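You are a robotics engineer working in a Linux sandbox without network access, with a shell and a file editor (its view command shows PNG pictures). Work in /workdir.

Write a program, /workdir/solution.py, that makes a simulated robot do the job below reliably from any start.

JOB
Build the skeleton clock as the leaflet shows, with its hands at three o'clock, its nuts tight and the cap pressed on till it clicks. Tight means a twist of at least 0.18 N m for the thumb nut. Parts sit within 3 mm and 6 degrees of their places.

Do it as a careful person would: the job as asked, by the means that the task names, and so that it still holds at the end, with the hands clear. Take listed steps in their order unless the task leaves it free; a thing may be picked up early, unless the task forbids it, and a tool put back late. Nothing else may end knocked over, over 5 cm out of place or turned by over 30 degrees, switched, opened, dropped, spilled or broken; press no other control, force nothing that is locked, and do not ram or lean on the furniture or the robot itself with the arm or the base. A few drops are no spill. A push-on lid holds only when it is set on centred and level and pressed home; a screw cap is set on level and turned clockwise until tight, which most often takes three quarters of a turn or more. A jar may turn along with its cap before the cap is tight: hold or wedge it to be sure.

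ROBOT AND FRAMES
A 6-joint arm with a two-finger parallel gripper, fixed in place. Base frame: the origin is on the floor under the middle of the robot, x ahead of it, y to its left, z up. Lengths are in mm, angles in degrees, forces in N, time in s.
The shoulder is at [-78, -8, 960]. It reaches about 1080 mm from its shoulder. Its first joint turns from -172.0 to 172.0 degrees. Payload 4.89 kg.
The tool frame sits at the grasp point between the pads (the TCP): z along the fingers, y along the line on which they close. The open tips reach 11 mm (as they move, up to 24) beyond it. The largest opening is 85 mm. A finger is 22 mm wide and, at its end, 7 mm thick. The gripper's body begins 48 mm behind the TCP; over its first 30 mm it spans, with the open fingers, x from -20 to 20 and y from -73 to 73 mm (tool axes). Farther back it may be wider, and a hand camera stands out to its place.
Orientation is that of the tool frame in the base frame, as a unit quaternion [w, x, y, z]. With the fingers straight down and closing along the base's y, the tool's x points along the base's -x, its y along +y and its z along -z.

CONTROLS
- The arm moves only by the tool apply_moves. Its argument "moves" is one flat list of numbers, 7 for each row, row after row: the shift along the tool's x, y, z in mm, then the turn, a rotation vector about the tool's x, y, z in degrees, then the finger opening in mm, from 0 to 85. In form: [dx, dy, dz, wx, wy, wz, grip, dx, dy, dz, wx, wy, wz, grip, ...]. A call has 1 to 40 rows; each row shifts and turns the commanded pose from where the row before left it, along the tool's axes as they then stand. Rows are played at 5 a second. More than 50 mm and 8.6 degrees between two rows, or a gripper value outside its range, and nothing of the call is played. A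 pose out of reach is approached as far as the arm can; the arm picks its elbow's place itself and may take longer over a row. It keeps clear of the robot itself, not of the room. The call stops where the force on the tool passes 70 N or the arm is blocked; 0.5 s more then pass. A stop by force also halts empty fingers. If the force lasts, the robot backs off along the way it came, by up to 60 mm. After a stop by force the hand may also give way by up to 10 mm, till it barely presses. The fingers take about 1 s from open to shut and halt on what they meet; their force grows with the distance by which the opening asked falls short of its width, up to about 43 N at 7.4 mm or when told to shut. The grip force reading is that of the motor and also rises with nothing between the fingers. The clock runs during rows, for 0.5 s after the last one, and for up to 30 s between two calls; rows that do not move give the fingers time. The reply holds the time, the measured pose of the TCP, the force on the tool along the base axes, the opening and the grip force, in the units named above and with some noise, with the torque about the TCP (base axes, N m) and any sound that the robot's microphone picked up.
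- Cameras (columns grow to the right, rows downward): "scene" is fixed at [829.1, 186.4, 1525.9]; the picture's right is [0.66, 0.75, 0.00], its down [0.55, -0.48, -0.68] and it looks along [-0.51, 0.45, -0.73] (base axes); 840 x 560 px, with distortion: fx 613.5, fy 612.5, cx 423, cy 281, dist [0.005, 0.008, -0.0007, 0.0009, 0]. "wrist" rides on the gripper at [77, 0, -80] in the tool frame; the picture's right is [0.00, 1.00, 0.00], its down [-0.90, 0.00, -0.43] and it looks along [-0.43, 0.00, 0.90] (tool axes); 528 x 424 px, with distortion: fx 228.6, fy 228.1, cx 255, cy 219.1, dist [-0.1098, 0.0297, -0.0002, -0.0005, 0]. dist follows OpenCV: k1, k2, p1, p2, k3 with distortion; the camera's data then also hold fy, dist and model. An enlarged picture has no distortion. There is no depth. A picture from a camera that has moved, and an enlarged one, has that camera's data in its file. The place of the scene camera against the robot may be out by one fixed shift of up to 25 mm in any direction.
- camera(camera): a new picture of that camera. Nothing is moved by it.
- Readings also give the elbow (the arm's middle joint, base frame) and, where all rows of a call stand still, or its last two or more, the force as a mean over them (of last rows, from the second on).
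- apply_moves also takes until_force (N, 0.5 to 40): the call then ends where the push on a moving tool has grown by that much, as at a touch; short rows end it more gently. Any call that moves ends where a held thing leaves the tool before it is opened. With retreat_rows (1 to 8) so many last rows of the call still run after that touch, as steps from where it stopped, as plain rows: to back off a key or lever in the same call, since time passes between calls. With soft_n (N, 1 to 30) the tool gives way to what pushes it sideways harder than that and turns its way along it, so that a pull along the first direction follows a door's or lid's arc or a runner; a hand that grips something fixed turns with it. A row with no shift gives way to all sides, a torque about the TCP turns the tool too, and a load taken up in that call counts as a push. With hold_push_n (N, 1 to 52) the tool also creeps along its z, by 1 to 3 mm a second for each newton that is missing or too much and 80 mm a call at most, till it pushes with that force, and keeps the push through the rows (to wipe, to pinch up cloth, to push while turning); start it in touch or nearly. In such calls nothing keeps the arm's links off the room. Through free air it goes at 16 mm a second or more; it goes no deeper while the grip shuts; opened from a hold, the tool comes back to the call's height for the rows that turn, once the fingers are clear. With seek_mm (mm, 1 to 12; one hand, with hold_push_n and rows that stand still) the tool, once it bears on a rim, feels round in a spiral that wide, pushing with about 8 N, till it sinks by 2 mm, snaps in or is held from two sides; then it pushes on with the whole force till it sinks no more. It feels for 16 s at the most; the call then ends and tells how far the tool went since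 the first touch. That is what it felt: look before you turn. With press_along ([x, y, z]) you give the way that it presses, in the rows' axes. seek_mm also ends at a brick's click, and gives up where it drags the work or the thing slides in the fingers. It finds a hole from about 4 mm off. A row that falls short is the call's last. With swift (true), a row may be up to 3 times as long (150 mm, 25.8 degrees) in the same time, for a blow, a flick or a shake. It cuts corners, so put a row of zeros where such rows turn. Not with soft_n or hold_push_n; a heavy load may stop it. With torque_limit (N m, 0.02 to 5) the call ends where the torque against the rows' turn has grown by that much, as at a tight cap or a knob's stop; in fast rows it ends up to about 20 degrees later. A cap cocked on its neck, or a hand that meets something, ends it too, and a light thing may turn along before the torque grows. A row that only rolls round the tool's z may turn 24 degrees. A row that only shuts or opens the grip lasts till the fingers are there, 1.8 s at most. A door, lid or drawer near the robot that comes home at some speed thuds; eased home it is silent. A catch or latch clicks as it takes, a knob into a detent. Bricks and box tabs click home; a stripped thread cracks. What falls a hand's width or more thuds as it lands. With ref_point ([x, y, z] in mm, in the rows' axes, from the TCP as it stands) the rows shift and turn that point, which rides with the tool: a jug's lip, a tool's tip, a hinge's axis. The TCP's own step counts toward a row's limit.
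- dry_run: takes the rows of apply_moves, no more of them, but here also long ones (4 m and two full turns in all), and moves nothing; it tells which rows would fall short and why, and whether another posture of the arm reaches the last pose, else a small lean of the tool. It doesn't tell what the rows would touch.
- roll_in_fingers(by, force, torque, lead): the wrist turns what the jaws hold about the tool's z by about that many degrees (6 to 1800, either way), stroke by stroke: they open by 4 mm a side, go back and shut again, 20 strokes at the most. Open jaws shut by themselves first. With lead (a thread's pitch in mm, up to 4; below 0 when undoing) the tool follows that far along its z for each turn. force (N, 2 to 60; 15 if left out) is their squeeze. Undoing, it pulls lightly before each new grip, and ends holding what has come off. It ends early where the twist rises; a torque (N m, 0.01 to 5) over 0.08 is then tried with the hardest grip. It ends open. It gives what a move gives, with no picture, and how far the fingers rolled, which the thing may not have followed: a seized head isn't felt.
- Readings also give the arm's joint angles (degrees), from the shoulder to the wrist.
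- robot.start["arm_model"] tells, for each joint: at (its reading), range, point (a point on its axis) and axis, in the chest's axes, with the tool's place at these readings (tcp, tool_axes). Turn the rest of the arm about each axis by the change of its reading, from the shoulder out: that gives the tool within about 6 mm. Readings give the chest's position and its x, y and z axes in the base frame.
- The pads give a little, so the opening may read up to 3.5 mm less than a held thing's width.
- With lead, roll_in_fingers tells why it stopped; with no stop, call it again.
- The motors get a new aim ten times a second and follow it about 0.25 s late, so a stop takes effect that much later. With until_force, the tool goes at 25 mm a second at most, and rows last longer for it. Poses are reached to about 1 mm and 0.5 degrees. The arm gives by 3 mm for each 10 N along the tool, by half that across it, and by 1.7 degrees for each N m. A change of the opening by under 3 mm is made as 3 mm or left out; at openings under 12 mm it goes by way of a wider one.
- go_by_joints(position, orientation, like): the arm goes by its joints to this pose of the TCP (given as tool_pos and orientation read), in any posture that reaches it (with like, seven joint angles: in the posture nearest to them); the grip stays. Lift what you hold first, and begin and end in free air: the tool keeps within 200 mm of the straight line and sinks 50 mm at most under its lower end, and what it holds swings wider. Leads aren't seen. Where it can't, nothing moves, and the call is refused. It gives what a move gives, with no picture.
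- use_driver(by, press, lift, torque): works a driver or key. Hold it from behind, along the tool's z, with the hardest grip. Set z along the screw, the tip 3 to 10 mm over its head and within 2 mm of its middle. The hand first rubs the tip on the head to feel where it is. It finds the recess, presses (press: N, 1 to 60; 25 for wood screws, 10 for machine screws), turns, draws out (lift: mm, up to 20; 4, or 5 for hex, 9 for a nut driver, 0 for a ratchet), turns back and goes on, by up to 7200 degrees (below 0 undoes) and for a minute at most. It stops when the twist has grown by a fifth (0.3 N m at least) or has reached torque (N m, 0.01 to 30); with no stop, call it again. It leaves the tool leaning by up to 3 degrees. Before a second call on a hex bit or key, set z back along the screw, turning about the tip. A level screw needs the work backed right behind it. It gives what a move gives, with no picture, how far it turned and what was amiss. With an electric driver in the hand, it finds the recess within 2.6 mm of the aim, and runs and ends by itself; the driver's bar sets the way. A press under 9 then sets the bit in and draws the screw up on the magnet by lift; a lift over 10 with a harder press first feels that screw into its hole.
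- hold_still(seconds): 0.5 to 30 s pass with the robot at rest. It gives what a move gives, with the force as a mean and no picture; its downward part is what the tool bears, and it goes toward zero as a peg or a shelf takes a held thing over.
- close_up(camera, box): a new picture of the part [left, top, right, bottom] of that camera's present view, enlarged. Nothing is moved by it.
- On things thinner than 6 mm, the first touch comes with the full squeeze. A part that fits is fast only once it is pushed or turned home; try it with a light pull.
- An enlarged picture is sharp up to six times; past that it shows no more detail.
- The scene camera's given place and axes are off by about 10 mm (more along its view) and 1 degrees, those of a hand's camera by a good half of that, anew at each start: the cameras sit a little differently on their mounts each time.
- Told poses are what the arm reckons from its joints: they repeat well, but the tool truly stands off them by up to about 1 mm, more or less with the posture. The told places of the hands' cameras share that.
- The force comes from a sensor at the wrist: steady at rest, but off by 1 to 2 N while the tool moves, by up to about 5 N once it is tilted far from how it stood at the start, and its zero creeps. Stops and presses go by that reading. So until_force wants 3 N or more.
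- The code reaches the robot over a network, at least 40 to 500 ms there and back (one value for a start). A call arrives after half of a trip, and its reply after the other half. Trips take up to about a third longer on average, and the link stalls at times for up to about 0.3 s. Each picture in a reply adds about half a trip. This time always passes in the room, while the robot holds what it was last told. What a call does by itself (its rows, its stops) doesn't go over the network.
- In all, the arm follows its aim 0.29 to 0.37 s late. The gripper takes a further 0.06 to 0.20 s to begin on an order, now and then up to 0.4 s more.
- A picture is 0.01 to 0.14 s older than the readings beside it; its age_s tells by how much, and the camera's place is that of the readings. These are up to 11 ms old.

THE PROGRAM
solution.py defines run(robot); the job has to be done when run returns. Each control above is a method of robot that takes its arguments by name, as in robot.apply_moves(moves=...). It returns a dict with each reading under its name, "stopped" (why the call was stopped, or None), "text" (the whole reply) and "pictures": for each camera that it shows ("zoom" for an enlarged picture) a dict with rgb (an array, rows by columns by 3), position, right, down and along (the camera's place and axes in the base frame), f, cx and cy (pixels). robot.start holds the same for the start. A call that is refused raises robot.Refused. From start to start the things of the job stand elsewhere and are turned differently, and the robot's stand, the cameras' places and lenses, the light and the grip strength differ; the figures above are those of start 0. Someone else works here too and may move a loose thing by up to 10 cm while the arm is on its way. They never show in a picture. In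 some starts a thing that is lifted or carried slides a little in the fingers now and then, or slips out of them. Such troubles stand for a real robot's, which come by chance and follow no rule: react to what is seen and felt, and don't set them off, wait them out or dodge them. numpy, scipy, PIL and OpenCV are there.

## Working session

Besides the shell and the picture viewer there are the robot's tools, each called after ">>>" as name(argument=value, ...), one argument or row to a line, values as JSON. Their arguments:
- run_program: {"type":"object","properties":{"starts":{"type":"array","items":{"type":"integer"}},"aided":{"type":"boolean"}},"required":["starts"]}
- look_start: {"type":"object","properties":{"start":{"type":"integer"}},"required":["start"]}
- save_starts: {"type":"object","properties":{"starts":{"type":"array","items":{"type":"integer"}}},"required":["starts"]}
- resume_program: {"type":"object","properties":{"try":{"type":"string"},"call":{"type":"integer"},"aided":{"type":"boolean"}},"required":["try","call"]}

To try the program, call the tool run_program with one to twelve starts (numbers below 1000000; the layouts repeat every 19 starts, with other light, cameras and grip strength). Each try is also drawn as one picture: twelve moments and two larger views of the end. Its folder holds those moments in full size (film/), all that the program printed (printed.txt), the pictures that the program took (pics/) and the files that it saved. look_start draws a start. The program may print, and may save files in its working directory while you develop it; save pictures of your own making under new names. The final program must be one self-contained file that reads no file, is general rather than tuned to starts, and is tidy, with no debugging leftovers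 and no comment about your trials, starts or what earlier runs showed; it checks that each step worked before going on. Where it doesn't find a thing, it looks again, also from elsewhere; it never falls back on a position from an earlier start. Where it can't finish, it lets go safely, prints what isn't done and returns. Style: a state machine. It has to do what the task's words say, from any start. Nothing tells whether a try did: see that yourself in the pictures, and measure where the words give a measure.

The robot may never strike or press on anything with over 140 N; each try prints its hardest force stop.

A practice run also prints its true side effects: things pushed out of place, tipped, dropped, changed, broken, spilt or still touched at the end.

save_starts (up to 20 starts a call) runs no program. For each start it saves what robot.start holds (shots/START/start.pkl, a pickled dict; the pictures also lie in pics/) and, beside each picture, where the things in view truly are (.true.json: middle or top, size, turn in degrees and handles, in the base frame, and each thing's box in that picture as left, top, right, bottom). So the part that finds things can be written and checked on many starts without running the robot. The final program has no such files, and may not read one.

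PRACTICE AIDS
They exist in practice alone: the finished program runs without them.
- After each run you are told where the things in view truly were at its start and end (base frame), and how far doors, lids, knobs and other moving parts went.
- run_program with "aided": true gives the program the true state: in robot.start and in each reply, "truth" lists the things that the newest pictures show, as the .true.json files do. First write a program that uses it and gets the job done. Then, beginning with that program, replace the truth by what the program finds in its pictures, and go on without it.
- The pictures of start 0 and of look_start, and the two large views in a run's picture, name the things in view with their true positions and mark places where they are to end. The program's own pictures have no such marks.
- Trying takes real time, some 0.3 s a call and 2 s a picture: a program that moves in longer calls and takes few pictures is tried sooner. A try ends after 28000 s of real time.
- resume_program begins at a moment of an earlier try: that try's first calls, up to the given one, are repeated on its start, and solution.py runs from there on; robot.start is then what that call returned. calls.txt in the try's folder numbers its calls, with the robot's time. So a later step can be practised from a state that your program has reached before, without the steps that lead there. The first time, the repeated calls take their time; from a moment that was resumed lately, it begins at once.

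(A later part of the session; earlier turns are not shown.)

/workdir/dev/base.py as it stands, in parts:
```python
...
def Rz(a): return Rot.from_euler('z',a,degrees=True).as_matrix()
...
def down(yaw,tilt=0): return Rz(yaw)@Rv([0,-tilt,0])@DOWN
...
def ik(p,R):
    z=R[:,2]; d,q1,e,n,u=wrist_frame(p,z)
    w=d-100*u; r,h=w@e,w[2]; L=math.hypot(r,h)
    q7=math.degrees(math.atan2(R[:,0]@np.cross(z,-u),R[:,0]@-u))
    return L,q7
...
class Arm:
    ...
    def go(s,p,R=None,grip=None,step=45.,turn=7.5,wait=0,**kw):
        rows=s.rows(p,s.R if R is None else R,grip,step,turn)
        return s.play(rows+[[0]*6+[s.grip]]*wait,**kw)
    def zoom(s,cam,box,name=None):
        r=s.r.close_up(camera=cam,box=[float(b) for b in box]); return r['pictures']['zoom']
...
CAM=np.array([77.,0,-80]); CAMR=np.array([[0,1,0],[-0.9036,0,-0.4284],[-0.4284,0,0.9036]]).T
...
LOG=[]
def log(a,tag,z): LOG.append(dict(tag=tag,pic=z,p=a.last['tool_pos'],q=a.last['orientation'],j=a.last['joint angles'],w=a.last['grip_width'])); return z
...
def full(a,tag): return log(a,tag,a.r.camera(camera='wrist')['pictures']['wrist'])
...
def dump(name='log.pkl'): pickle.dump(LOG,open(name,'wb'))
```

```bash
cd /workdir; cat dev/cal1.py dev/geo.py dev/cal0.py dev/mont.py
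```

```text
import sys; sys.path.insert(0,'/workdir/dev')
from cal0 import *
np.set_printoptions(suppress=True,linewidth=200,precision=3)
A=[];b=[]
for l in L:
    R=quat_R(l['q']); A.append(np.hstack([R,np.eye(3)])); b.append(l['pic']['position']-l['p'])
A=np.vstack(A);b=np.concatenate(b); x=np.linalg.lstsq(A,b,rcond=None)[0]; print('mount+offset',x,(A@x-b).std())
r=(A@x-b).reshape(-1,3); print(r[::6])
B=np.array([372,747,757.]); Rb=Rz(-5)
S=np.array([[-84,14,0],[84,14,0],[-84,-101,0],[84,-101,0.]])
def screw(p,P,rad):
    res=0.1; o=ortho(p,P,Rb,rad,res).astype(np.float32).min(2)
    t=cv2.morphologyEx(o,cv2.MORPH_TOPHAT,np.ones((91,91),np.uint8))
    yy,xx=np.mgrid[-45:46,-45:46]*res; rr=np.hypot(xx,yy)
    k=((rr>1.5)&(rr<2.7))*1.;k/=k.sum(); k2=((rr>3.4)&(rr<4.4))|(rr<1.1); k=k-k2/k2.sum()
    c=cv2.filter2D(o,-1,k.astype(np.float32),borderType=cv2.BORDER_REPLICATE); i,j=np.unravel_index(c.argmax(),c.shape)
    if c.max()<45 or min(i,j,len(o)-1-i,len(o)-1-j)<30: return None
    d=lambda a,b,c:0.5*(a-c)/(a-2*b+c)
    Q=P+Rb@[(j+d(*c[i,j-1:j+2]))*res-rad,rad-(i+d(*c[i-1:i+2,j]))*res,0]
    return project(p,Q)[0]
x=np.zeros(6); P=B+S@Rb.T
for it,rad in enumerate((14,7)):
    obs=[]
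    for i,l in enumerate(L[:48]):
        if l['tag']=='boardfull': continue
        p=fix(l['pic'],x)
        for k in range(4):
            uv=project(p,P[k])[0]
            if 25<uv[0]<500 and 25<uv[1]<400:
                u=screw(p,P[k],rad)
                if u is not None: obs.append((i,k,u))
    def res(y):
        Q=y[6:].reshape(4,3); out=[]
        for i,k,u in obs:
            p=fix(L[i]['pic'],y[:6]); out.append((project(p,Q[k])[0]-u)*((Q[k]-p['position'])@p['along'])/p['f'])
        return np.concatenate(out)
    s=least_squares(res,np.r_[x,P.ravel()],loss='soft_l1',f_scale=0.2); x=s.x[:6]; P=s.x[6:].reshape(4,3)
    print(len(obs),x,np.median(abs(s.fun)),s.fun.std()); print(P); print((P-P.mean(0))@Rb)
for (i,k,u),r in zip(obs,s.fun.reshape(-1,2)):
    if L[i]['tag']=='board': print(i//6,k,r,end=' | ')
pickle.dump((x,P),open('/tmp/cal.pkl','wb'))
import sys; sys.path.insert(0,'/workdir/dev')
from cal0 import *
np.set_printoptions(suppress=True,linewidth=200,precision=2)
x,SP=pickle.load(open('/tmp/cal.pkl','rb'))
V=[fix(l['pic'],x) for l in L]
for v in V: v['f32']=cv2.GaussianBlur(np.sqrt(v['rgb'].astype(np.float32))*16,(0,0),0.8)
def edges(v,P,T,rng):
    u=project(v,P); t=project(v,P+0.05*T)-u; t/=np.linalg.norm(t,axis=1)[:,None]; n=np.stack([t[:,1],-t[:,0]],1)
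    s=np.arange(-rng-1,rng+2.); g=(u[:,None]+s[None,:,None]*n[:,None]).astype(np.float32)
    im=cv2.remap(v['f32'],g[...,0],g[...,1],cv2.INTER_LINEAR,borderMode=cv2.BORDER_REPLICATE)
    d=np.linalg.norm(im[:,2:]-im[:,:-2],axis=2); k=np.clip((d*np.exp(-0.5*(s[1:-1]/rng)**2)).argmax(1),1,d.shape[1]-2); i=np.arange(len(u))
    a,b,c=d[i,k-1],d[i,k],d[i,k+1]; off=s[1:-1][k]+np.clip(0.5*(a-c)/np.minimum(a-2*b+c,-1e-3),-1,1)
    ok=(b>6)&(u[:,0]>3)&(u[:,0]<524)&(u[:,1]>3)&(u[:,1]<420)
    return u+off[:,None]*n,n,ok
def fit(model,y,views,rngs=(10,6,4,3,2)):
    y=np.array(y,float)
    for r in rngs:
        P,T=model(y); E=[edges(V[i],P,T,r) for i in views]
        def res(z):
            P,_=model(z); return np.concatenate([(((project(V[i],P)-e)*n).sum(1))[ok] for i,(e,n,ok) in zip(views,E)])
        s=least_squares(res,y,loss='cauchy',f_scale=max(0.4,r/4)); y=s.x
    return y,np.median(abs(s.fun))
def circ(c,r,n=40,R=np.eye(3)):
    a=np.arange(n)*2*np.pi/n; u=np.stack([np.cos(a),np.sin(a),0*a],1)@R.T; t=np.stack([-np.sin(a),np.cos(a),0*a],1)@R.T
    return np.asarray(c)+r*u,t
def cat(*m): return np.vstack([a for a,b in m]),np.vstack([b for a,b in m])
def draw(model,y,views):
    out=[]
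    for i in views:
        im=V[i]['rgb'][:,:,::-1].copy()
        for u in project(V[i],model(y)[0]):
            if abs(u).max()<2000: cv2.circle(im,(int(u[0]*16),int(u[1]*16)),12,(255,0,255),-1,cv2.LINE_AA,4)
        out.append(im)
    return out
def ray(v,u): return unit((u[0]-v['cx'])/v['f']*v['right']+(u[1]-v['cy'])/v['f']*v['down']+v['along'])
def tri(obs):
    A=np.zeros((3,3));b=np.zeros(3)
    for i,u in obs:
        d=ray(V[i],u); M=np.eye(3)-np.outer(d,d); A+=M; b+=M@V[i]['position']
    return np.linalg.solve(A,b)
def onz(i,u,z):
    d=ray(V[i],u); return V[i]['position']+d*(z-V[i]['position'][2])/d[2]
def cell(k,pts): return [(k+j,(p[0]%528,p[1]%425)) for j,p in enumerate(pts)]
if __name__=='__main__':
    ims=[]
    one=lambda y:circ(y[:3],y[3])
    H={}
    for name,k,pts in (('copper',48,[(281,235),(805,221),(1331,222)]),('steel',51,[(278,657),(805,663),(1332,663)]),('brass',54,[(280,1083),(805,1098),(1331,1098)]),
        ('bell',60,[(280,235),(805,235),(1331,229)]),('minute',63,[(184,716),(705,674),(1444,633)]),('nut',69,[(296,1091),(817,1073),(1334,1071)]),('dial',72,[(272,1489),(798,1482),(1321,1483)])):
        c=tri(cell(k,pts)); y,e=fit(one,np.r_[c,3.3],[k,k+1,k+2],(5,4,3,2)); print(name,'hole',y,e); H[name]=y
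    for name,k,u in (('copper',48,(298,132)),('steel',51,(219,581-425)),('brass',54,(252,987-850))):
        c=H[name]; q=onz(k,u,c[2]-12)-c[:3]
        def m(y): return cat(*[circ([y[0]+y[3]*np.cos(y[4]+j*2*np.pi/5),y[1]+y[3]*np.sin(y[4]+j*2*np.pi/5),y[2]],y[5]) for j in range(5)])
        y,e=fit(m,[c[0],c[1],c[2]-12,np.hypot(*q[:2]),np.arctan2(q[1],q[0]),5],[k,k+1,k+2]); print(name,'wheel',y,np.degrees(y[4]),e,'drop',c[2]-y[2]); ims+=draw(m,y,[k,k+1,k+2])
        for zz,rr in ((y[2],np.arange(21,28,0.25)),(c[2],np.arange(5,10,0.25))):
            a=np.arange(720)*np.pi/360; P=np.stack([c[0]+rr[:,None]*np.cos(a),c[1]+rr[:,None]*np.sin(a),zz+0*rr[:,None]*a],-1); uv=project(V[k],P.reshape(-1,3)).reshape(len(rr),720,2).astype(np.float32)
            im=cv2.remap(V[k]['f32'],uv[...,0],uv[...,1],cv2.INTER_LINEAR); F=np.abs(np.fft.rfft(im,axis=1)).sum(2)/360; F[:,:10]=0; n=F.max(0).argmax(); print('   teeth',n,'radii',rr[F[:,n]>0.35*F[:,n].max()][[0,-1]])
    c=H['minute']; print('hub',fit(one,[c[0],c[1],c[2],8],[63,64,65]))
    c=H['nut']; print('nut',fit(one,[c[0],c[1],c[2],12.2],[69,70,71]))
    c=H['bell']; print('bell',fit(one,[c[0],c[1],740,28],[60]))
    c=tri(cell(57,[(290,1518),(809,1507),(1341,1505)])); y,e=fit(one,np.r_[c,4],[57,58,59]); print('cap top',y,e); print('cap sh',fit(one,[y[0],y[1],y[2]-3,7.5],[57,58,59]))
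    mont(ims,3)
import sys,pickle; sys.path.insert(0,'/workdir/dev')
from base import *; from mont import mont
from scipy.optimize import least_squares
L=pickle.load(open('/workdir/runs/005_start0/log.pkl','rb'))
def axes(p): return np.stack([p['right'],p['down'],p['along']],1)
# told mount
M=[];
for l in L:
    R=quat_R(l['q']); M.append(np.r_[R.T@(l['pic']['position']-l['p']),rotvec(CAMR.T@R.T@axes(l['pic']))])
M=np.array(M); print('mount',M.mean(0).round(3),M.std(0).round(3))
def fix(p,x):
    A=axes(p); B=A@Rv(x[3:6]); q=dict(p); q['position']=p['position']+A@x[:3]; q['right'],q['down'],q['along']=B.T; return q
def ortho(p,origin,R,half,res):
    g=np.arange(-half,half+res/2,res); X,Y=np.meshgrid(g,-g)
    P=origin+X.reshape(-1,1)*R[:,0]+Y.reshape(-1,1)*R[:,1]
    uv=project(p,P).reshape(len(g),len(g),2).astype(np.float32)
    return cv2.remap(p['rgb'],uv[...,0],uv[...,1],cv2.INTER_CUBIC)
if __name__=='__main__':
    ims=[ortho(l['pic'],np.array([372,747,757.]),Rz(-5),130,0.5)[:,:,::-1] for l in L if l['tag']=='board']
    mont(ims[:6],3)
import sys,cv2,numpy as np
def mont(ims,cols,out='/tmp/a.png',scale=1.0):
    h=max(i.shape[0] for i in ims); w=max(i.shape[1] for i in ims)
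    rows=(len(ims)+cols-1)//cols; M=np.zeros((rows*h,cols*w,3),np.uint8)
    for k,i in enumerate(ims): M[k//cols*h:k//cols*h+i.shape[0],k%cols*w:k%cols*w+i.shape[1]]=i
    if scale!=1: M=cv2.resize(M,None,fx=scale,fy=scale,interpolation=cv2.INTER_AREA)
    cv2.imwrite(out,M)
if __name__=='__main__':
    mont([cv2.imread(f) for f in sys.argv[3:]],int(sys.argv[2]),sys.argv[1])
```

View /workdir/start0/pics/000_scene.png

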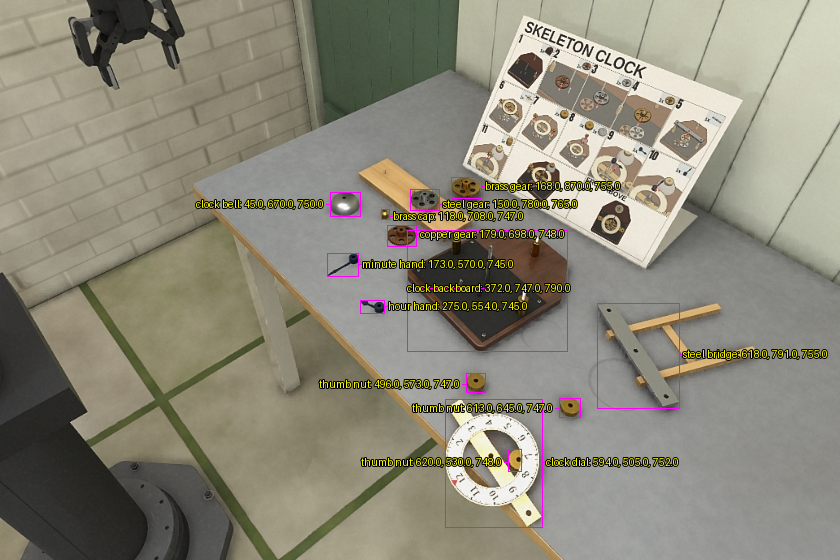

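```bash
cd /workdir; cat > dev/e4.py <<'E'
def run(robot):
    a=Arm(robot)
    c=robot.start['pictures']['scene']; P=c['position']+c['along']*(740-c['position'][2])/c['along'][2]
    az0=np.degrees(np.arctan2(P[1],P[0]-60))
    a.go([a.p[0],a.p[1],max(a.p[2],1045)])
    poses=[(570,d,0) for d in (-33,-11,11,33)]+[(760,d,8) for d in (34,17,0,-17,-34)]
    for r,d,t in poses:
        az=az0+d; R=down(az,t); cpos=np.array([60,0,1120.])+Rz(az)@[r,0,0]
        a.go(cpos-R@CAM,R,wait=1)
        full(a,'wide'); log(a,'tile',a.zoom('wrist',[120,45,390,262]))
    pickle.dump((LOG,{k:v for k,v in robot.start.items() if k!='pictures'},robot.start['pictures']),open('log.pkl','wb'))
E
cat dev/base.py dev/e4.py > solution.py
python -c "
import sys; sys.path.insert(0,'dev')
from base import *
for r,t in ((570,0),(760,8),(760,0),(790,12)):
    R=down(60,t); c=np.array([60,0,1120.])+Rz(60)@[r,0,0]; p=c-R@CAM; print(r,t,ik(p,R),np.hypot(p[0]-60,p[1]),p[2])
"
```

```text
570 0 (622.7234723211592, -11.962081038270194) 647.0 1040.0
760 8 (771.8419528054662, -9.395223636549549) 847.3844893699062 1051.4948832745995
760 0 (794.4161698999901, -9.219378926531713) 837.0 1040.0
790 12 (788.1295178008247, -9.08023820885812) 881.9503005219239 1057.757392134263
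```

>>> run_program(
  starts=[0],
  aided=true,
)

```text
start 0: the program ran to its end; ended at 32 s after 28 calls; force stops 0; side effects: none; picture: runs/008_start0/film.png
truly, at the start (base frame, mm): clock backboard middle [372.0, 747.0, 790.0], turned -5.0 degrees; copper gear middle [179.0, 698.0, 748.0], turned 32.0 degrees; steel gear middle [150.0, 780.0, 765.0], turned -133.0 degrees; brass gear middle [168.0, 870.0, 755.0], turned -65.0 degrees; steel bridge middle [618.0, 791.0, 755.0], turned -24.0 degrees; clock dial middle [594.0, 505.0, 752.0], turned 168.0 degrees; hour hand middle [275.0, 554.0, 745.0], turned 110.0 degrees; minute hand middle [173.0, 570.0, 745.0], turned 179.0 degrees; clock bell middle [45.0, 670.0, 750.0], turned -22.0 degrees; thumb nut middle [496.0, 573.0, 747.0], turned -10.0 degrees; thumb nut middle [620.0, 530.0, 748.0], turned -24.0 degrees; thumb nut middle [613.0, 645.0, 747.0], turned -91.0 degrees; brass cap middle [118.0, 708.0, 747.0], turned 170.0 degrees
truly, at the end (base frame, mm): clock backboard middle [372.0, 747.0, 790.0], turned -5.0 degrees; steel gear middle [150.0, 780.0, 765.0], turned -133.0 degrees; steel bridge middle [618.0, 791.0, 755.0], turned -24.0 degrees; clock dial middle [594.0, 505.0, 752.0], turned 168.0 degrees; thumb nut middle [496.0, 573.0, 747.0], turned -10.0 degrees; thumb nut middle [620.0, 530.0, 748.0], turned -24.0 degrees; thumb nut middle [613.0, 645.0, 747.0], turned -91.0 degrees
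```

>>> run_program(
  starts=[20,21,22,23,24,25,26,27,28],
  aided=true,
)

```text
start 20: the program ran to its end; ended at 23 s after 28 calls; force stops 0; side effects: none; picture: runs/009_start20/film.png
truly, at the start (base frame, mm): clock backboard middle [740.0, 366.0, 790.0], turned -37.0 degrees; copper gear middle [571.0, 473.0, 748.0], turned 48.0 degrees; steel gear middle [670.0, 532.0, 765.0], turned -128.0 degrees; brass gear middle [638.0, 641.0, 756.0], turned 79.0 degrees; steel bridge middle [877.0, 153.0, 755.0], turned -41.0 degrees; clock dial middle [993.0, 245.0, 757.0], turned -123.0 degrees; hour hand middle [538.0, 394.0, 745.0], turned -95.0 degrees; minute hand middle [503.0, 328.0, 745.0], turned -32.0 degrees; clock bell middle [374.0, 559.0, 750.0], turned -67.0 degrees; thumb nut middle [657.0, 169.0, 747.0], turned 65.0 degrees; thumb nut middle [768.0, 164.0, 747.0], turned 117.0 degrees; thumb nut middle [848.0, 104.0, 747.0], turned 146.0 degrees; brass cap middle [470.0, 539.0, 747.0], turned 78.0 degrees
truly, at the end (base frame, mm): clock backboard middle [740.0, 366.0, 790.0], turned -37.0 degrees; copper gear middle [571.0, 473.0, 748.0], turned 48.0 degrees; steel gear middle [670.0, 532.0, 765.0], turned -128.0 degrees; brass gear middle [638.0, 641.0, 756.0], turned 79.0 degrees; steel bridge middle [877.0, 153.0, 755.0], turned -41.0 degrees; clock dial middle [993.0, 245.0, 757.0], turned -123.0 degrees; hour hand middle [538.0, 394.0, 745.0], turned -95.0 degrees; minute hand middle [503.0, 328.0, 745.0], turned -32.0 degrees; clock bell middle [374.0, 559.0, 750.0], turned -67.0 degrees; thumb nut middle [657.0, 169.0, 747.0], turned 65.0 degrees; thumb nut middle [768.0, 164.0, 747.0], turned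 117.0 degrees; thumb nut middle [848.0, 104.0, 747.0], turned 146.0 degrees; brass cap middle [470.0, 539.0, 747.0], turned 78.0 degrees; dial rest middle [930.0, 214.0, 746.0], turned -41.0 degrees; organ pipe middle [1269.0, -180.0, 830.0], turned -60.0 degrees

start 21: the program ran to its end; ended at 32 s after 28 calls; force stops 0; side effects: none; picture: runs/009_start21/film.png
truly, at the start (base frame, mm): clock backboard middle [782.0, 322.0, 790.0], turned -40.0 degrees; copper gear middle [499.0, 281.0, 750.0], turned 124.0 degrees; steel gear middle [332.0, 535.0, 751.0], turned 76.0 degrees; brass gear middle [438.0, 636.0, 755.0], turned 63.0 degrees; steel bridge middle [852.0, 66.0, 755.0], turned -34.0 degrees; clock dial middle [928.0, 189.0, 757.0], turned 41.0 degrees; hour hand middle [519.0, 281.0, 745.0], turned 86.0 degrees; minute hand middle [448.0, 482.0, 745.0], turned 156.0 degrees; clock bell middle [396.0, 371.0, 750.0], turned 171.0 degrees; thumb nut middle [682.0, 145.0, 747.0], turned 89.0 degrees; thumb nut middle [764.0, 20.0, 747.0], turned 24.0 degrees; thumb nut middle [944.0, -40.0, 747.0], turned 153.0 degrees; brass cap middle [537.0, 424.0, 747.0], turned -148.0 degrees; peg board middle [554.0, 558.0, 752.0], turned -38.0 degrees
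truly, at the end (base frame, mm): clock backboard middle [782.0, 322.0, 790.0], turned -40.0 degrees; copper gear middle [499.0, 281.0, 750.0], turned 124.0 degrees; steel gear middle [332.0, 535.0, 751.0], turned 76.0 degrees; brass gear middle [438.0, 636.0, 755.0], turned 63.0 degrees; steel bridge middle [852.0, 66.0, 755.0], turned -34.0 degrees; clock dial middle [928.0, 189.0, 757.0], turned 41.0 degrees; hour hand middle [519.0, 281.0, 745.0], turned 86.0 degrees; minute hand middle [448.0, 482.0, 745.0], turned 156.0 degrees; clock bell middle [396.0, 371.0, 750.0], turned 171.0 degrees; thumb nut middle [764.0, 20.0, 747.0], turned 24.0 degrees; thumb nut middle [944.0, -40.0, 747.0], turned 153.0 degrees; brass cap middle [537.0, 424.0, 747.0], turned -148.0 degrees; dial rest middle [896.0, 132.0, 746.0], turned -34.0 degrees

start 22: the program ran to its end; ended at 22 s after 28 calls; force stops 0; side effects: none; picture: runs/009_start22/film.png
truly, at the start (base frame, mm): clock backboard middle [353.0, 671.0, 790.0], turned 1.0 degrees; copper gear middle [48.0, 560.0, 748.0], turned -27.0 degrees; steel gear middle [188.0, 870.0, 751.0], turned -175.0 degrees; brass gear middle [-18.0, 698.0, 755.0], turned -63.0 degrees; steel bridge middle [670.0, 658.0, 755.0], turned 13.0 degrees; clock dial middle [665.0, 848.0, 758.0], turned -30.0 degrees; hour hand middle [168.0, 677.0, 745.0], turned 49.0 degrees; minute hand middle [176.0, 518.0, 745.0], turned -72.0 degrees; clock bell middle [73.0, 889.0, 750.0], turned 41.0 degrees; thumb nut middle [496.0, 645.0, 747.0], turned -40.0 degrees; thumb nut middle [652.0, 581.0, 747.0], turned 57.0 degrees; thumb nut middle [565.0, 544.0, 747.0], turned 76.0 degrees; brass cap middle [65.0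, 718.0, 747.0], turned 19.0 degrees
truly, at the end (base frame, mm): clock backboard middle [353.0, 671.0, 790.0], turned 1.0 degrees; copper gear middle [48.0, 560.0, 748.0], turned -27.0 degrees; steel gear middle [188.0, 870.0, 751.0], turned -175.0 degrees; brass gear middle [-18.0, 698.0, 755.0], turned -63.0 degrees; steel bridge middle [670.0, 658.0, 755.0], turned 13.0 degrees; clock dial middle [665.0, 848.0, 758.0], turned -30.0 degrees; hour hand middle [168.0, 677.0, 745.0], turned 49.0 degrees; minute hand middle [176.0, 518.0, 745.0], turned -72.0 degrees; clock bell middle [73.0, 889.0, 750.0], turned 41.0 degrees; thumb nut middle [496.0, 645.0, 747.0], turned -40.0 degrees; thumb nut middle [652.0, 581.0, 747.0], turned 57.0 degrees; thumb nut middle [565.0, 544.0, 747.0], turned 76.0 degrees; brass cap middle [65.0, 718.0, 747.0], turned 19.0 degrees; dial rest middle [652.0, 736.0, 746.0], turned 13.0 degrees

start 23: the program ran to its end; ended at 37 s after 28 calls; force stops 0; side effects: none; picture: runs/009_start23/film.png
truly, at the start (base frame, mm): clock backboard middle [866.0, 355.0, 790.0], turned -137.0 degrees; copper gear middle [587.0, 198.0, 748.0], turned -8.0 degrees; steel gear middle [534.0, 540.0, 751.0], turned 174.0 degrees; brass gear middle [644.0, 398.0, 755.0], turned 131.0 degrees; steel bridge middle [867.0, 54.0, 755.0], turned -53.0 degrees; clock dial middle [1033.0, 114.0, 759.0], turned -100.0 degrees; hour hand middle [656.0, 240.0, 745.0], turned -45.0 degrees; minute hand middle [462.0, 364.0, 745.0], turned -120.0 degrees; clock bell middle [660.0, 684.0, 750.0], turned -56.0 degrees; thumb nut middle [797.0, 196.0, 747.0], turned -4.0 degrees; thumb nut middle [771.0, 38.0, 747.0], turned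 -112.0 degrees; thumb nut middle [972.0, -52.0, 747.0], turned 66.0 degrees; brass cap middle [410.0, 497.0, 747.0], turned 83.0 degrees
truly, at the end (base frame, mm): clock backboard middle [866.0, 355.0, 790.0], turned -137.0 degrees; copper gear middle [587.0, 198.0, 748.0], turned -8.0 degrees; steel gear middle [534.0, 540.0, 751.0], turned 174.0 degrees; brass gear middle [644.0, 398.0, 755.0], turned 131.0 degrees; steel bridge middle [867.0, 54.0, 755.0], turned -53.0 degrees; clock dial middle [1033.0, 114.0, 759.0], turned -100.0 degrees; hour hand middle [656.0, 240.0, 745.0], turned -45.0 degrees; minute hand middle [462.0, 364.0, 745.0], turned -120.0 degrees; clock bell middle [660.0, 684.0, 750.0], turned -56.0 degrees; thumb nut middle [797.0, 196.0, 747.0], turned -4.0 degrees; thumb nut middle [771.0, 38.0, 747.0], turned -112.0 degrees; thumb nut middle [972.0, -52.0, 747.0], turned 66.0 degrees; brass cap middle [410.0, 497.0, 747.0], turned 83.0 degrees; dial rest middle [931.0, 103.0, 746.0], turned -53.0 degrees

start 24: the program ran to its end; ended at 31 s after 28 calls; force stops 0; side effects: none; picture: runs/009_start24/film.png
truly, at the start (base frame, mm): clock backboard middle [680.0, 324.0, 790.0], turned 137.0 degrees; copper gear middle [445.0, 693.0, 762.0], turned 95.0 degrees; steel gear middle [434.0, 375.0, 751.0], turned 13.0 degrees; brass gear middle [478.0, 267.0, 755.0], turned -172.0 degrees; steel bridge middle [884.0, 67.0, 755.0], turned -17.0 degrees; clock dial middle [1018.0, 171.0, 755.0], turned 153.0 degrees; hour hand middle [463.0, 382.0, 745.0], turned 31.0 degrees; minute hand middle [499.0, 420.0, 745.0], turned 16.0 degrees; clock bell middle [413.0, 553.0, 750.0], turned -2.0 degrees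; thumb nut middle [724.0, 114.0, 747.0], turned -148.0 degrees; thumb nut middle [714.0, 41.0, 747.0], turned 100.0 degrees; thumb nut middle [781.0, -37.0, 747.0], turned 149.0 degrees; brass cap middle [352.0, 617.0, 747.0], turned 153.0 degrees
truly, at the end (base frame, mm): clock backboard middle [680.0, 324.0, 790.0], turned 137.0 degrees; copper gear middle [445.0, 693.0, 762.0], turned 95.0 degrees; steel gear middle [434.0, 375.0, 751.0], turned 13.0 degrees; brass gear middle [478.0, 267.0, 755.0], turned -172.0 degrees; steel bridge middle [884.0, 67.0, 755.0], turned -17.0 degrees; clock dial middle [1018.0, 171.0, 755.0], turned 153.0 degrees; hour hand middle [463.0, 382.0, 745.0], turned 31.0 degrees; minute hand middle [499.0, 420.0, 745.0], turned 16.0 degrees; clock bell middle [413.0, 553.0, 750.0], turned -2.0 degrees; thumb nut middle [724.0, 114.0, 747.0], turned -148.0 degrees; thumb nut middle [714.0, 41.0, 747.0], turned 100.0 degrees; thumb nut middle [781.0, -37.0, 747.0], turned 149.0 degrees; brass cap middle [352.0, 617.0, 747.0], turned 153.0 degrees; dial rest middle [907.0, 144.0, 746.0], turned -17.0 degrees; organ pipe middle [1234.0, -215.0, 830.0], turned -60.0 degrees

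start 25: the program ran to its end; ended at 29 s after 28 calls; force stops 0; side effects: none; picture: runs/009_start25/film.png
truly, at the start (base frame, mm): clock backboard middle [848.0, 323.0, 790.0], turned -127.0 degrees; copper gear middle [488.0, 322.0, 748.0], turned 177.0 degrees; steel gear middle [556.0, 269.0, 751.0], turned -55.0 degrees; brass gear middle [493.0, 482.0, 755.0], turned 22.0 degrees; steel bridge middle [927.0, 32.0, 755.0], turned -42.0 degrees; clock dial middle [1072.0, 87.0, 757.0], turned -30.0 degrees; hour hand middle [652.0, 293.0, 745.0], turned -7.0 degrees; minute hand middle [439.0, 420.0, 745.0], turned 10.0 degrees; clock bell middle [707.0, 566.0, 750.0], turned 28.0 degrees; thumb nut middle [778.0, 93.0, 747.0], turned 40.0 degrees; thumb nut middle [818.0, -48.0, 747.0], turned -123.0 degrees; thumb nut middle [783.0, 157.0, 747.0], turned 13.0 degrees; brass cap middle [443.0, 530.0, 747.0], turned -95.0 degrees; peg board middle [558.0, 516.0, 752.0], turned -46.0 degrees
truly, at the end (base frame, mm): clock backboard middle [848.0, 323.0, 790.0], turned -127.0 degrees; copper gear middle [488.0, 322.0, 748.0], turned 177.0 degrees; steel gear middle [556.0, 269.0, 751.0], turned -55.0 degrees; brass gear middle [493.0, 482.0, 755.0], turned 22.0 degrees; steel bridge middle [927.0, 32.0, 755.0], turned -42.0 degrees; clock dial middle [1072.0, 87.0, 757.0], turned -30.0 degrees; hour hand middle [652.0, 293.0, 745.0], turned -7.0 degrees; minute hand middle [439.0, 420.0, 745.0], turned 10.0 degrees; clock bell middle [707.0, 566.0, 750.0], turned 28.0 degrees; thumb nut middle [778.0, 93.0, 747.0], turned 40.0 degrees; thumb nut middle [818.0, -48.0, 747.0], turned -123.0 degrees; thumb nut middle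 [783.0, 157.0, 747.0], turned 13.0 degrees; dial rest middle [980.0, 92.0, 746.0], turned -42.0 degrees

start 26: the program ran to its end; ended at 24 s after 28 calls; force stops 0; side effects: none; picture: runs/009_start26/film.png
truly, at the start (base frame, mm): clock backboard middle [360.0, 737.0, 790.0], turned -7.0 degrees; copper gear middle [145.0, 600.0, 748.0], turned -110.0 degrees; steel gear middle [62.0, 546.0, 751.0], turned -31.0 degrees; brass gear middle [136.0, 797.0, 769.0], turned -82.0 degrees; steel bridge middle [591.0, 608.0, 755.0], turned -17.0 degrees; clock dial middle [599.0, 744.0, 758.0], turned 71.0 degrees; hour hand middle [148.0, 679.0, 745.0], turned -25.0 degrees; minute hand middle [60.0, 681.0, 745.0], turned 162.0 degrees; clock bell middle [-139.0, 732.0, 750.0], turned 124.0 degrees; thumb nut middle [386.0, 561.0, 747.0], turned 170.0 degrees; thumb nut middle [562.0, 518.0, 747.0], turned -66.0 degrees; thumb nut middle [722.0, 627.0, 747.0], turned -176.0 degrees; brass cap middle [34.0, 565.0, 747.0], turned 154.0 degrees
truly, at the end (base frame, mm): clock backboard middle [360.0, 737.0, 790.0], turned -7.0 degrees; copper gear middle [145.0, 600.0, 748.0], turned -110.0 degrees; steel gear middle [62.0, 546.0, 751.0], turned -31.0 degrees; brass gear middle [136.0, 797.0, 769.0], turned -82.0 degrees; steel bridge middle [591.0, 608.0, 755.0], turned -17.0 degrees; clock dial middle [599.0, 744.0, 758.0], turned 71.0 degrees; hour hand middle [148.0, 679.0, 745.0], turned -25.0 degrees; minute hand middle [60.0, 681.0, 745.0], turned 162.0 degrees; clock bell middle [-139.0, 732.0, 750.0], turned 124.0 degrees; thumb nut middle [386.0, 561.0, 747.0], turned 170.0 degrees; thumb nut middle [562.0, 518.0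, 747.0], turned -66.0 degrees; thumb nut middle [722.0, 627.0, 747.0], turned -176.0 degrees; brass cap middle [34.0, 565.0, 747.0], turned 154.0 degrees; dial rest middle [615.0, 684.0, 746.0], turned -17.0 degrees

start 27: the program ran to its end; ended at 39 s after 28 calls; force stops 0; side effects: none; picture: runs/009_start27/film.png
truly, at the start (base frame, mm): clock backboard middle [761.0, 432.0, 790.0], turned -48.0 degrees; copper gear middle [543.0, 550.0, 749.0], turned 85.0 degrees; steel gear middle [552.0, 787.0, 753.0], turned -157.0 degrees; brass gear middle [653.0, 642.0, 755.0], turned -56.0 degrees; steel bridge middle [933.0, 210.0, 755.0], turned -43.0 degrees; clock dial middle [1004.0, 394.0, 752.0], turned -133.0 degrees; hour hand middle [638.0, 529.0, 745.0], turned -36.0 degrees; minute hand middle [566.0, 553.0, 745.0], turned 5.0 degrees; clock bell middle [462.0, 676.0, 750.0], turned 70.0 degrees; thumb nut middle [799.0, 240.0, 747.0], turned -56.0 degrees; thumb nut middle [881.0, 185.0, 747.0], turned -6.0 degrees; thumb nut middle [965.0, 79.0, 747.0], turned -95.0 degrees; brass cap middle [477.0, 600.0, 747.0], turned -162.0 degrees
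truly, at the end (base frame, mm): clock backboard middle [761.0, 432.0, 790.0], turned -48.0 degrees; copper gear middle [543.0, 550.0, 749.0], turned 85.0 degrees; steel gear middle [552.0, 787.0, 753.0], turned -157.0 degrees; brass gear middle [653.0, 642.0, 755.0], turned -56.0 degrees; steel bridge middle [933.0, 210.0, 755.0], turned -43.0 degrees; clock dial middle [1004.0, 394.0, 752.0], turned -133.0 degrees; hour hand middle [638.0, 529.0, 745.0], turned -36.0 degrees; minute hand middle [566.0, 553.0, 745.0], turned 5.0 degrees; clock bell middle [462.0, 676.0, 750.0], turned 70.0 degrees; thumb nut middle [799.0, 240.0, 747.0], turned -56.0 degrees; thumb nut middle [881.0, 185.0, 747.0], turned -6.0 degrees; thumb nut middle [965.0, 79.0, 747.0], turned -95.0 degrees; brass cap middle [477.0, 600.0, 747.0], turned -162.0 degrees

start 28: the program ran to its end; ended at 23 s after 28 calls; force stops 0; side effects: none; picture: runs/009_start28/film.png
truly, at the start (base frame, mm): clock backboard middle [730.0, 294.0, 790.0], turned -39.0 degrees; copper gear middle [530.0, 226.0, 748.0], turned 49.0 degrees; steel gear middle [494.0, 599.0, 765.0], turned -42.0 degrees; brass gear middle [390.0, 627.0, 755.0], turned -176.0 degrees; steel bridge middle [824.0, 57.0, 755.0], turned -57.0 degrees; clock dial middle [1011.0, 83.0, 755.0], turned -96.0 degrees; hour hand middle [612.0, 398.0, 745.0], turned -47.0 degrees; minute hand middle [518.0, 337.0, 745.0], turned 55.0 degrees; clock bell middle [516.0, 438.0, 750.0], turned 168.0 degrees; thumb nut middle [620.0, 128.0, 747.0], turned 159.0 degrees; thumb nut middle [796.0, -15.0, 747.0], turned -54.0 degrees; thumb nut middle [872.0, -98.0, 747.0], turned -122.0 degrees; brass cap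 middle [423.0, 473.0, 747.0], turned 28.0 degrees; peg board middle [590.0, 562.0, 752.0], turned -40.0 degrees
truly, at the end (base frame, mm): clock backboard middle [730.0, 294.0, 790.0], turned -39.0 degrees; copper gear middle [530.0, 226.0, 748.0], turned 49.0 degrees; steel gear middle [494.0, 599.0, 765.0], turned -42.0 degrees; brass gear middle [390.0, 627.0, 755.0], turned -176.0 degrees; steel bridge middle [824.0, 57.0, 755.0], turned -57.0 degrees; clock dial middle [1011.0, 83.0, 755.0], turned -96.0 degrees; hour hand middle [612.0, 398.0, 745.0], turned -47.0 degrees; minute hand middle [518.0, 337.0, 745.0], turned 55.0 degrees; clock bell middle [516.0, 438.0, 750.0], turned 168.0 degrees; thumb nut middle [620.0, 128.0, 747.0], turned 159.0 degrees; thumb nut middle [796.0, -15.0, 747.0], turned -54.0 degrees; thumb nut middle [872.0, -98.0, 747.0], turned -122.0 degrees; brass cap middle [423.0, 473.0, 747.0], turned 28.0 degrees; dial rest middle [892.0, 101.0, 746.0], turned -57.0 degrees; organ pipe middle [1269.0, -251.0, 830.0], turned -60.0 degrees
```

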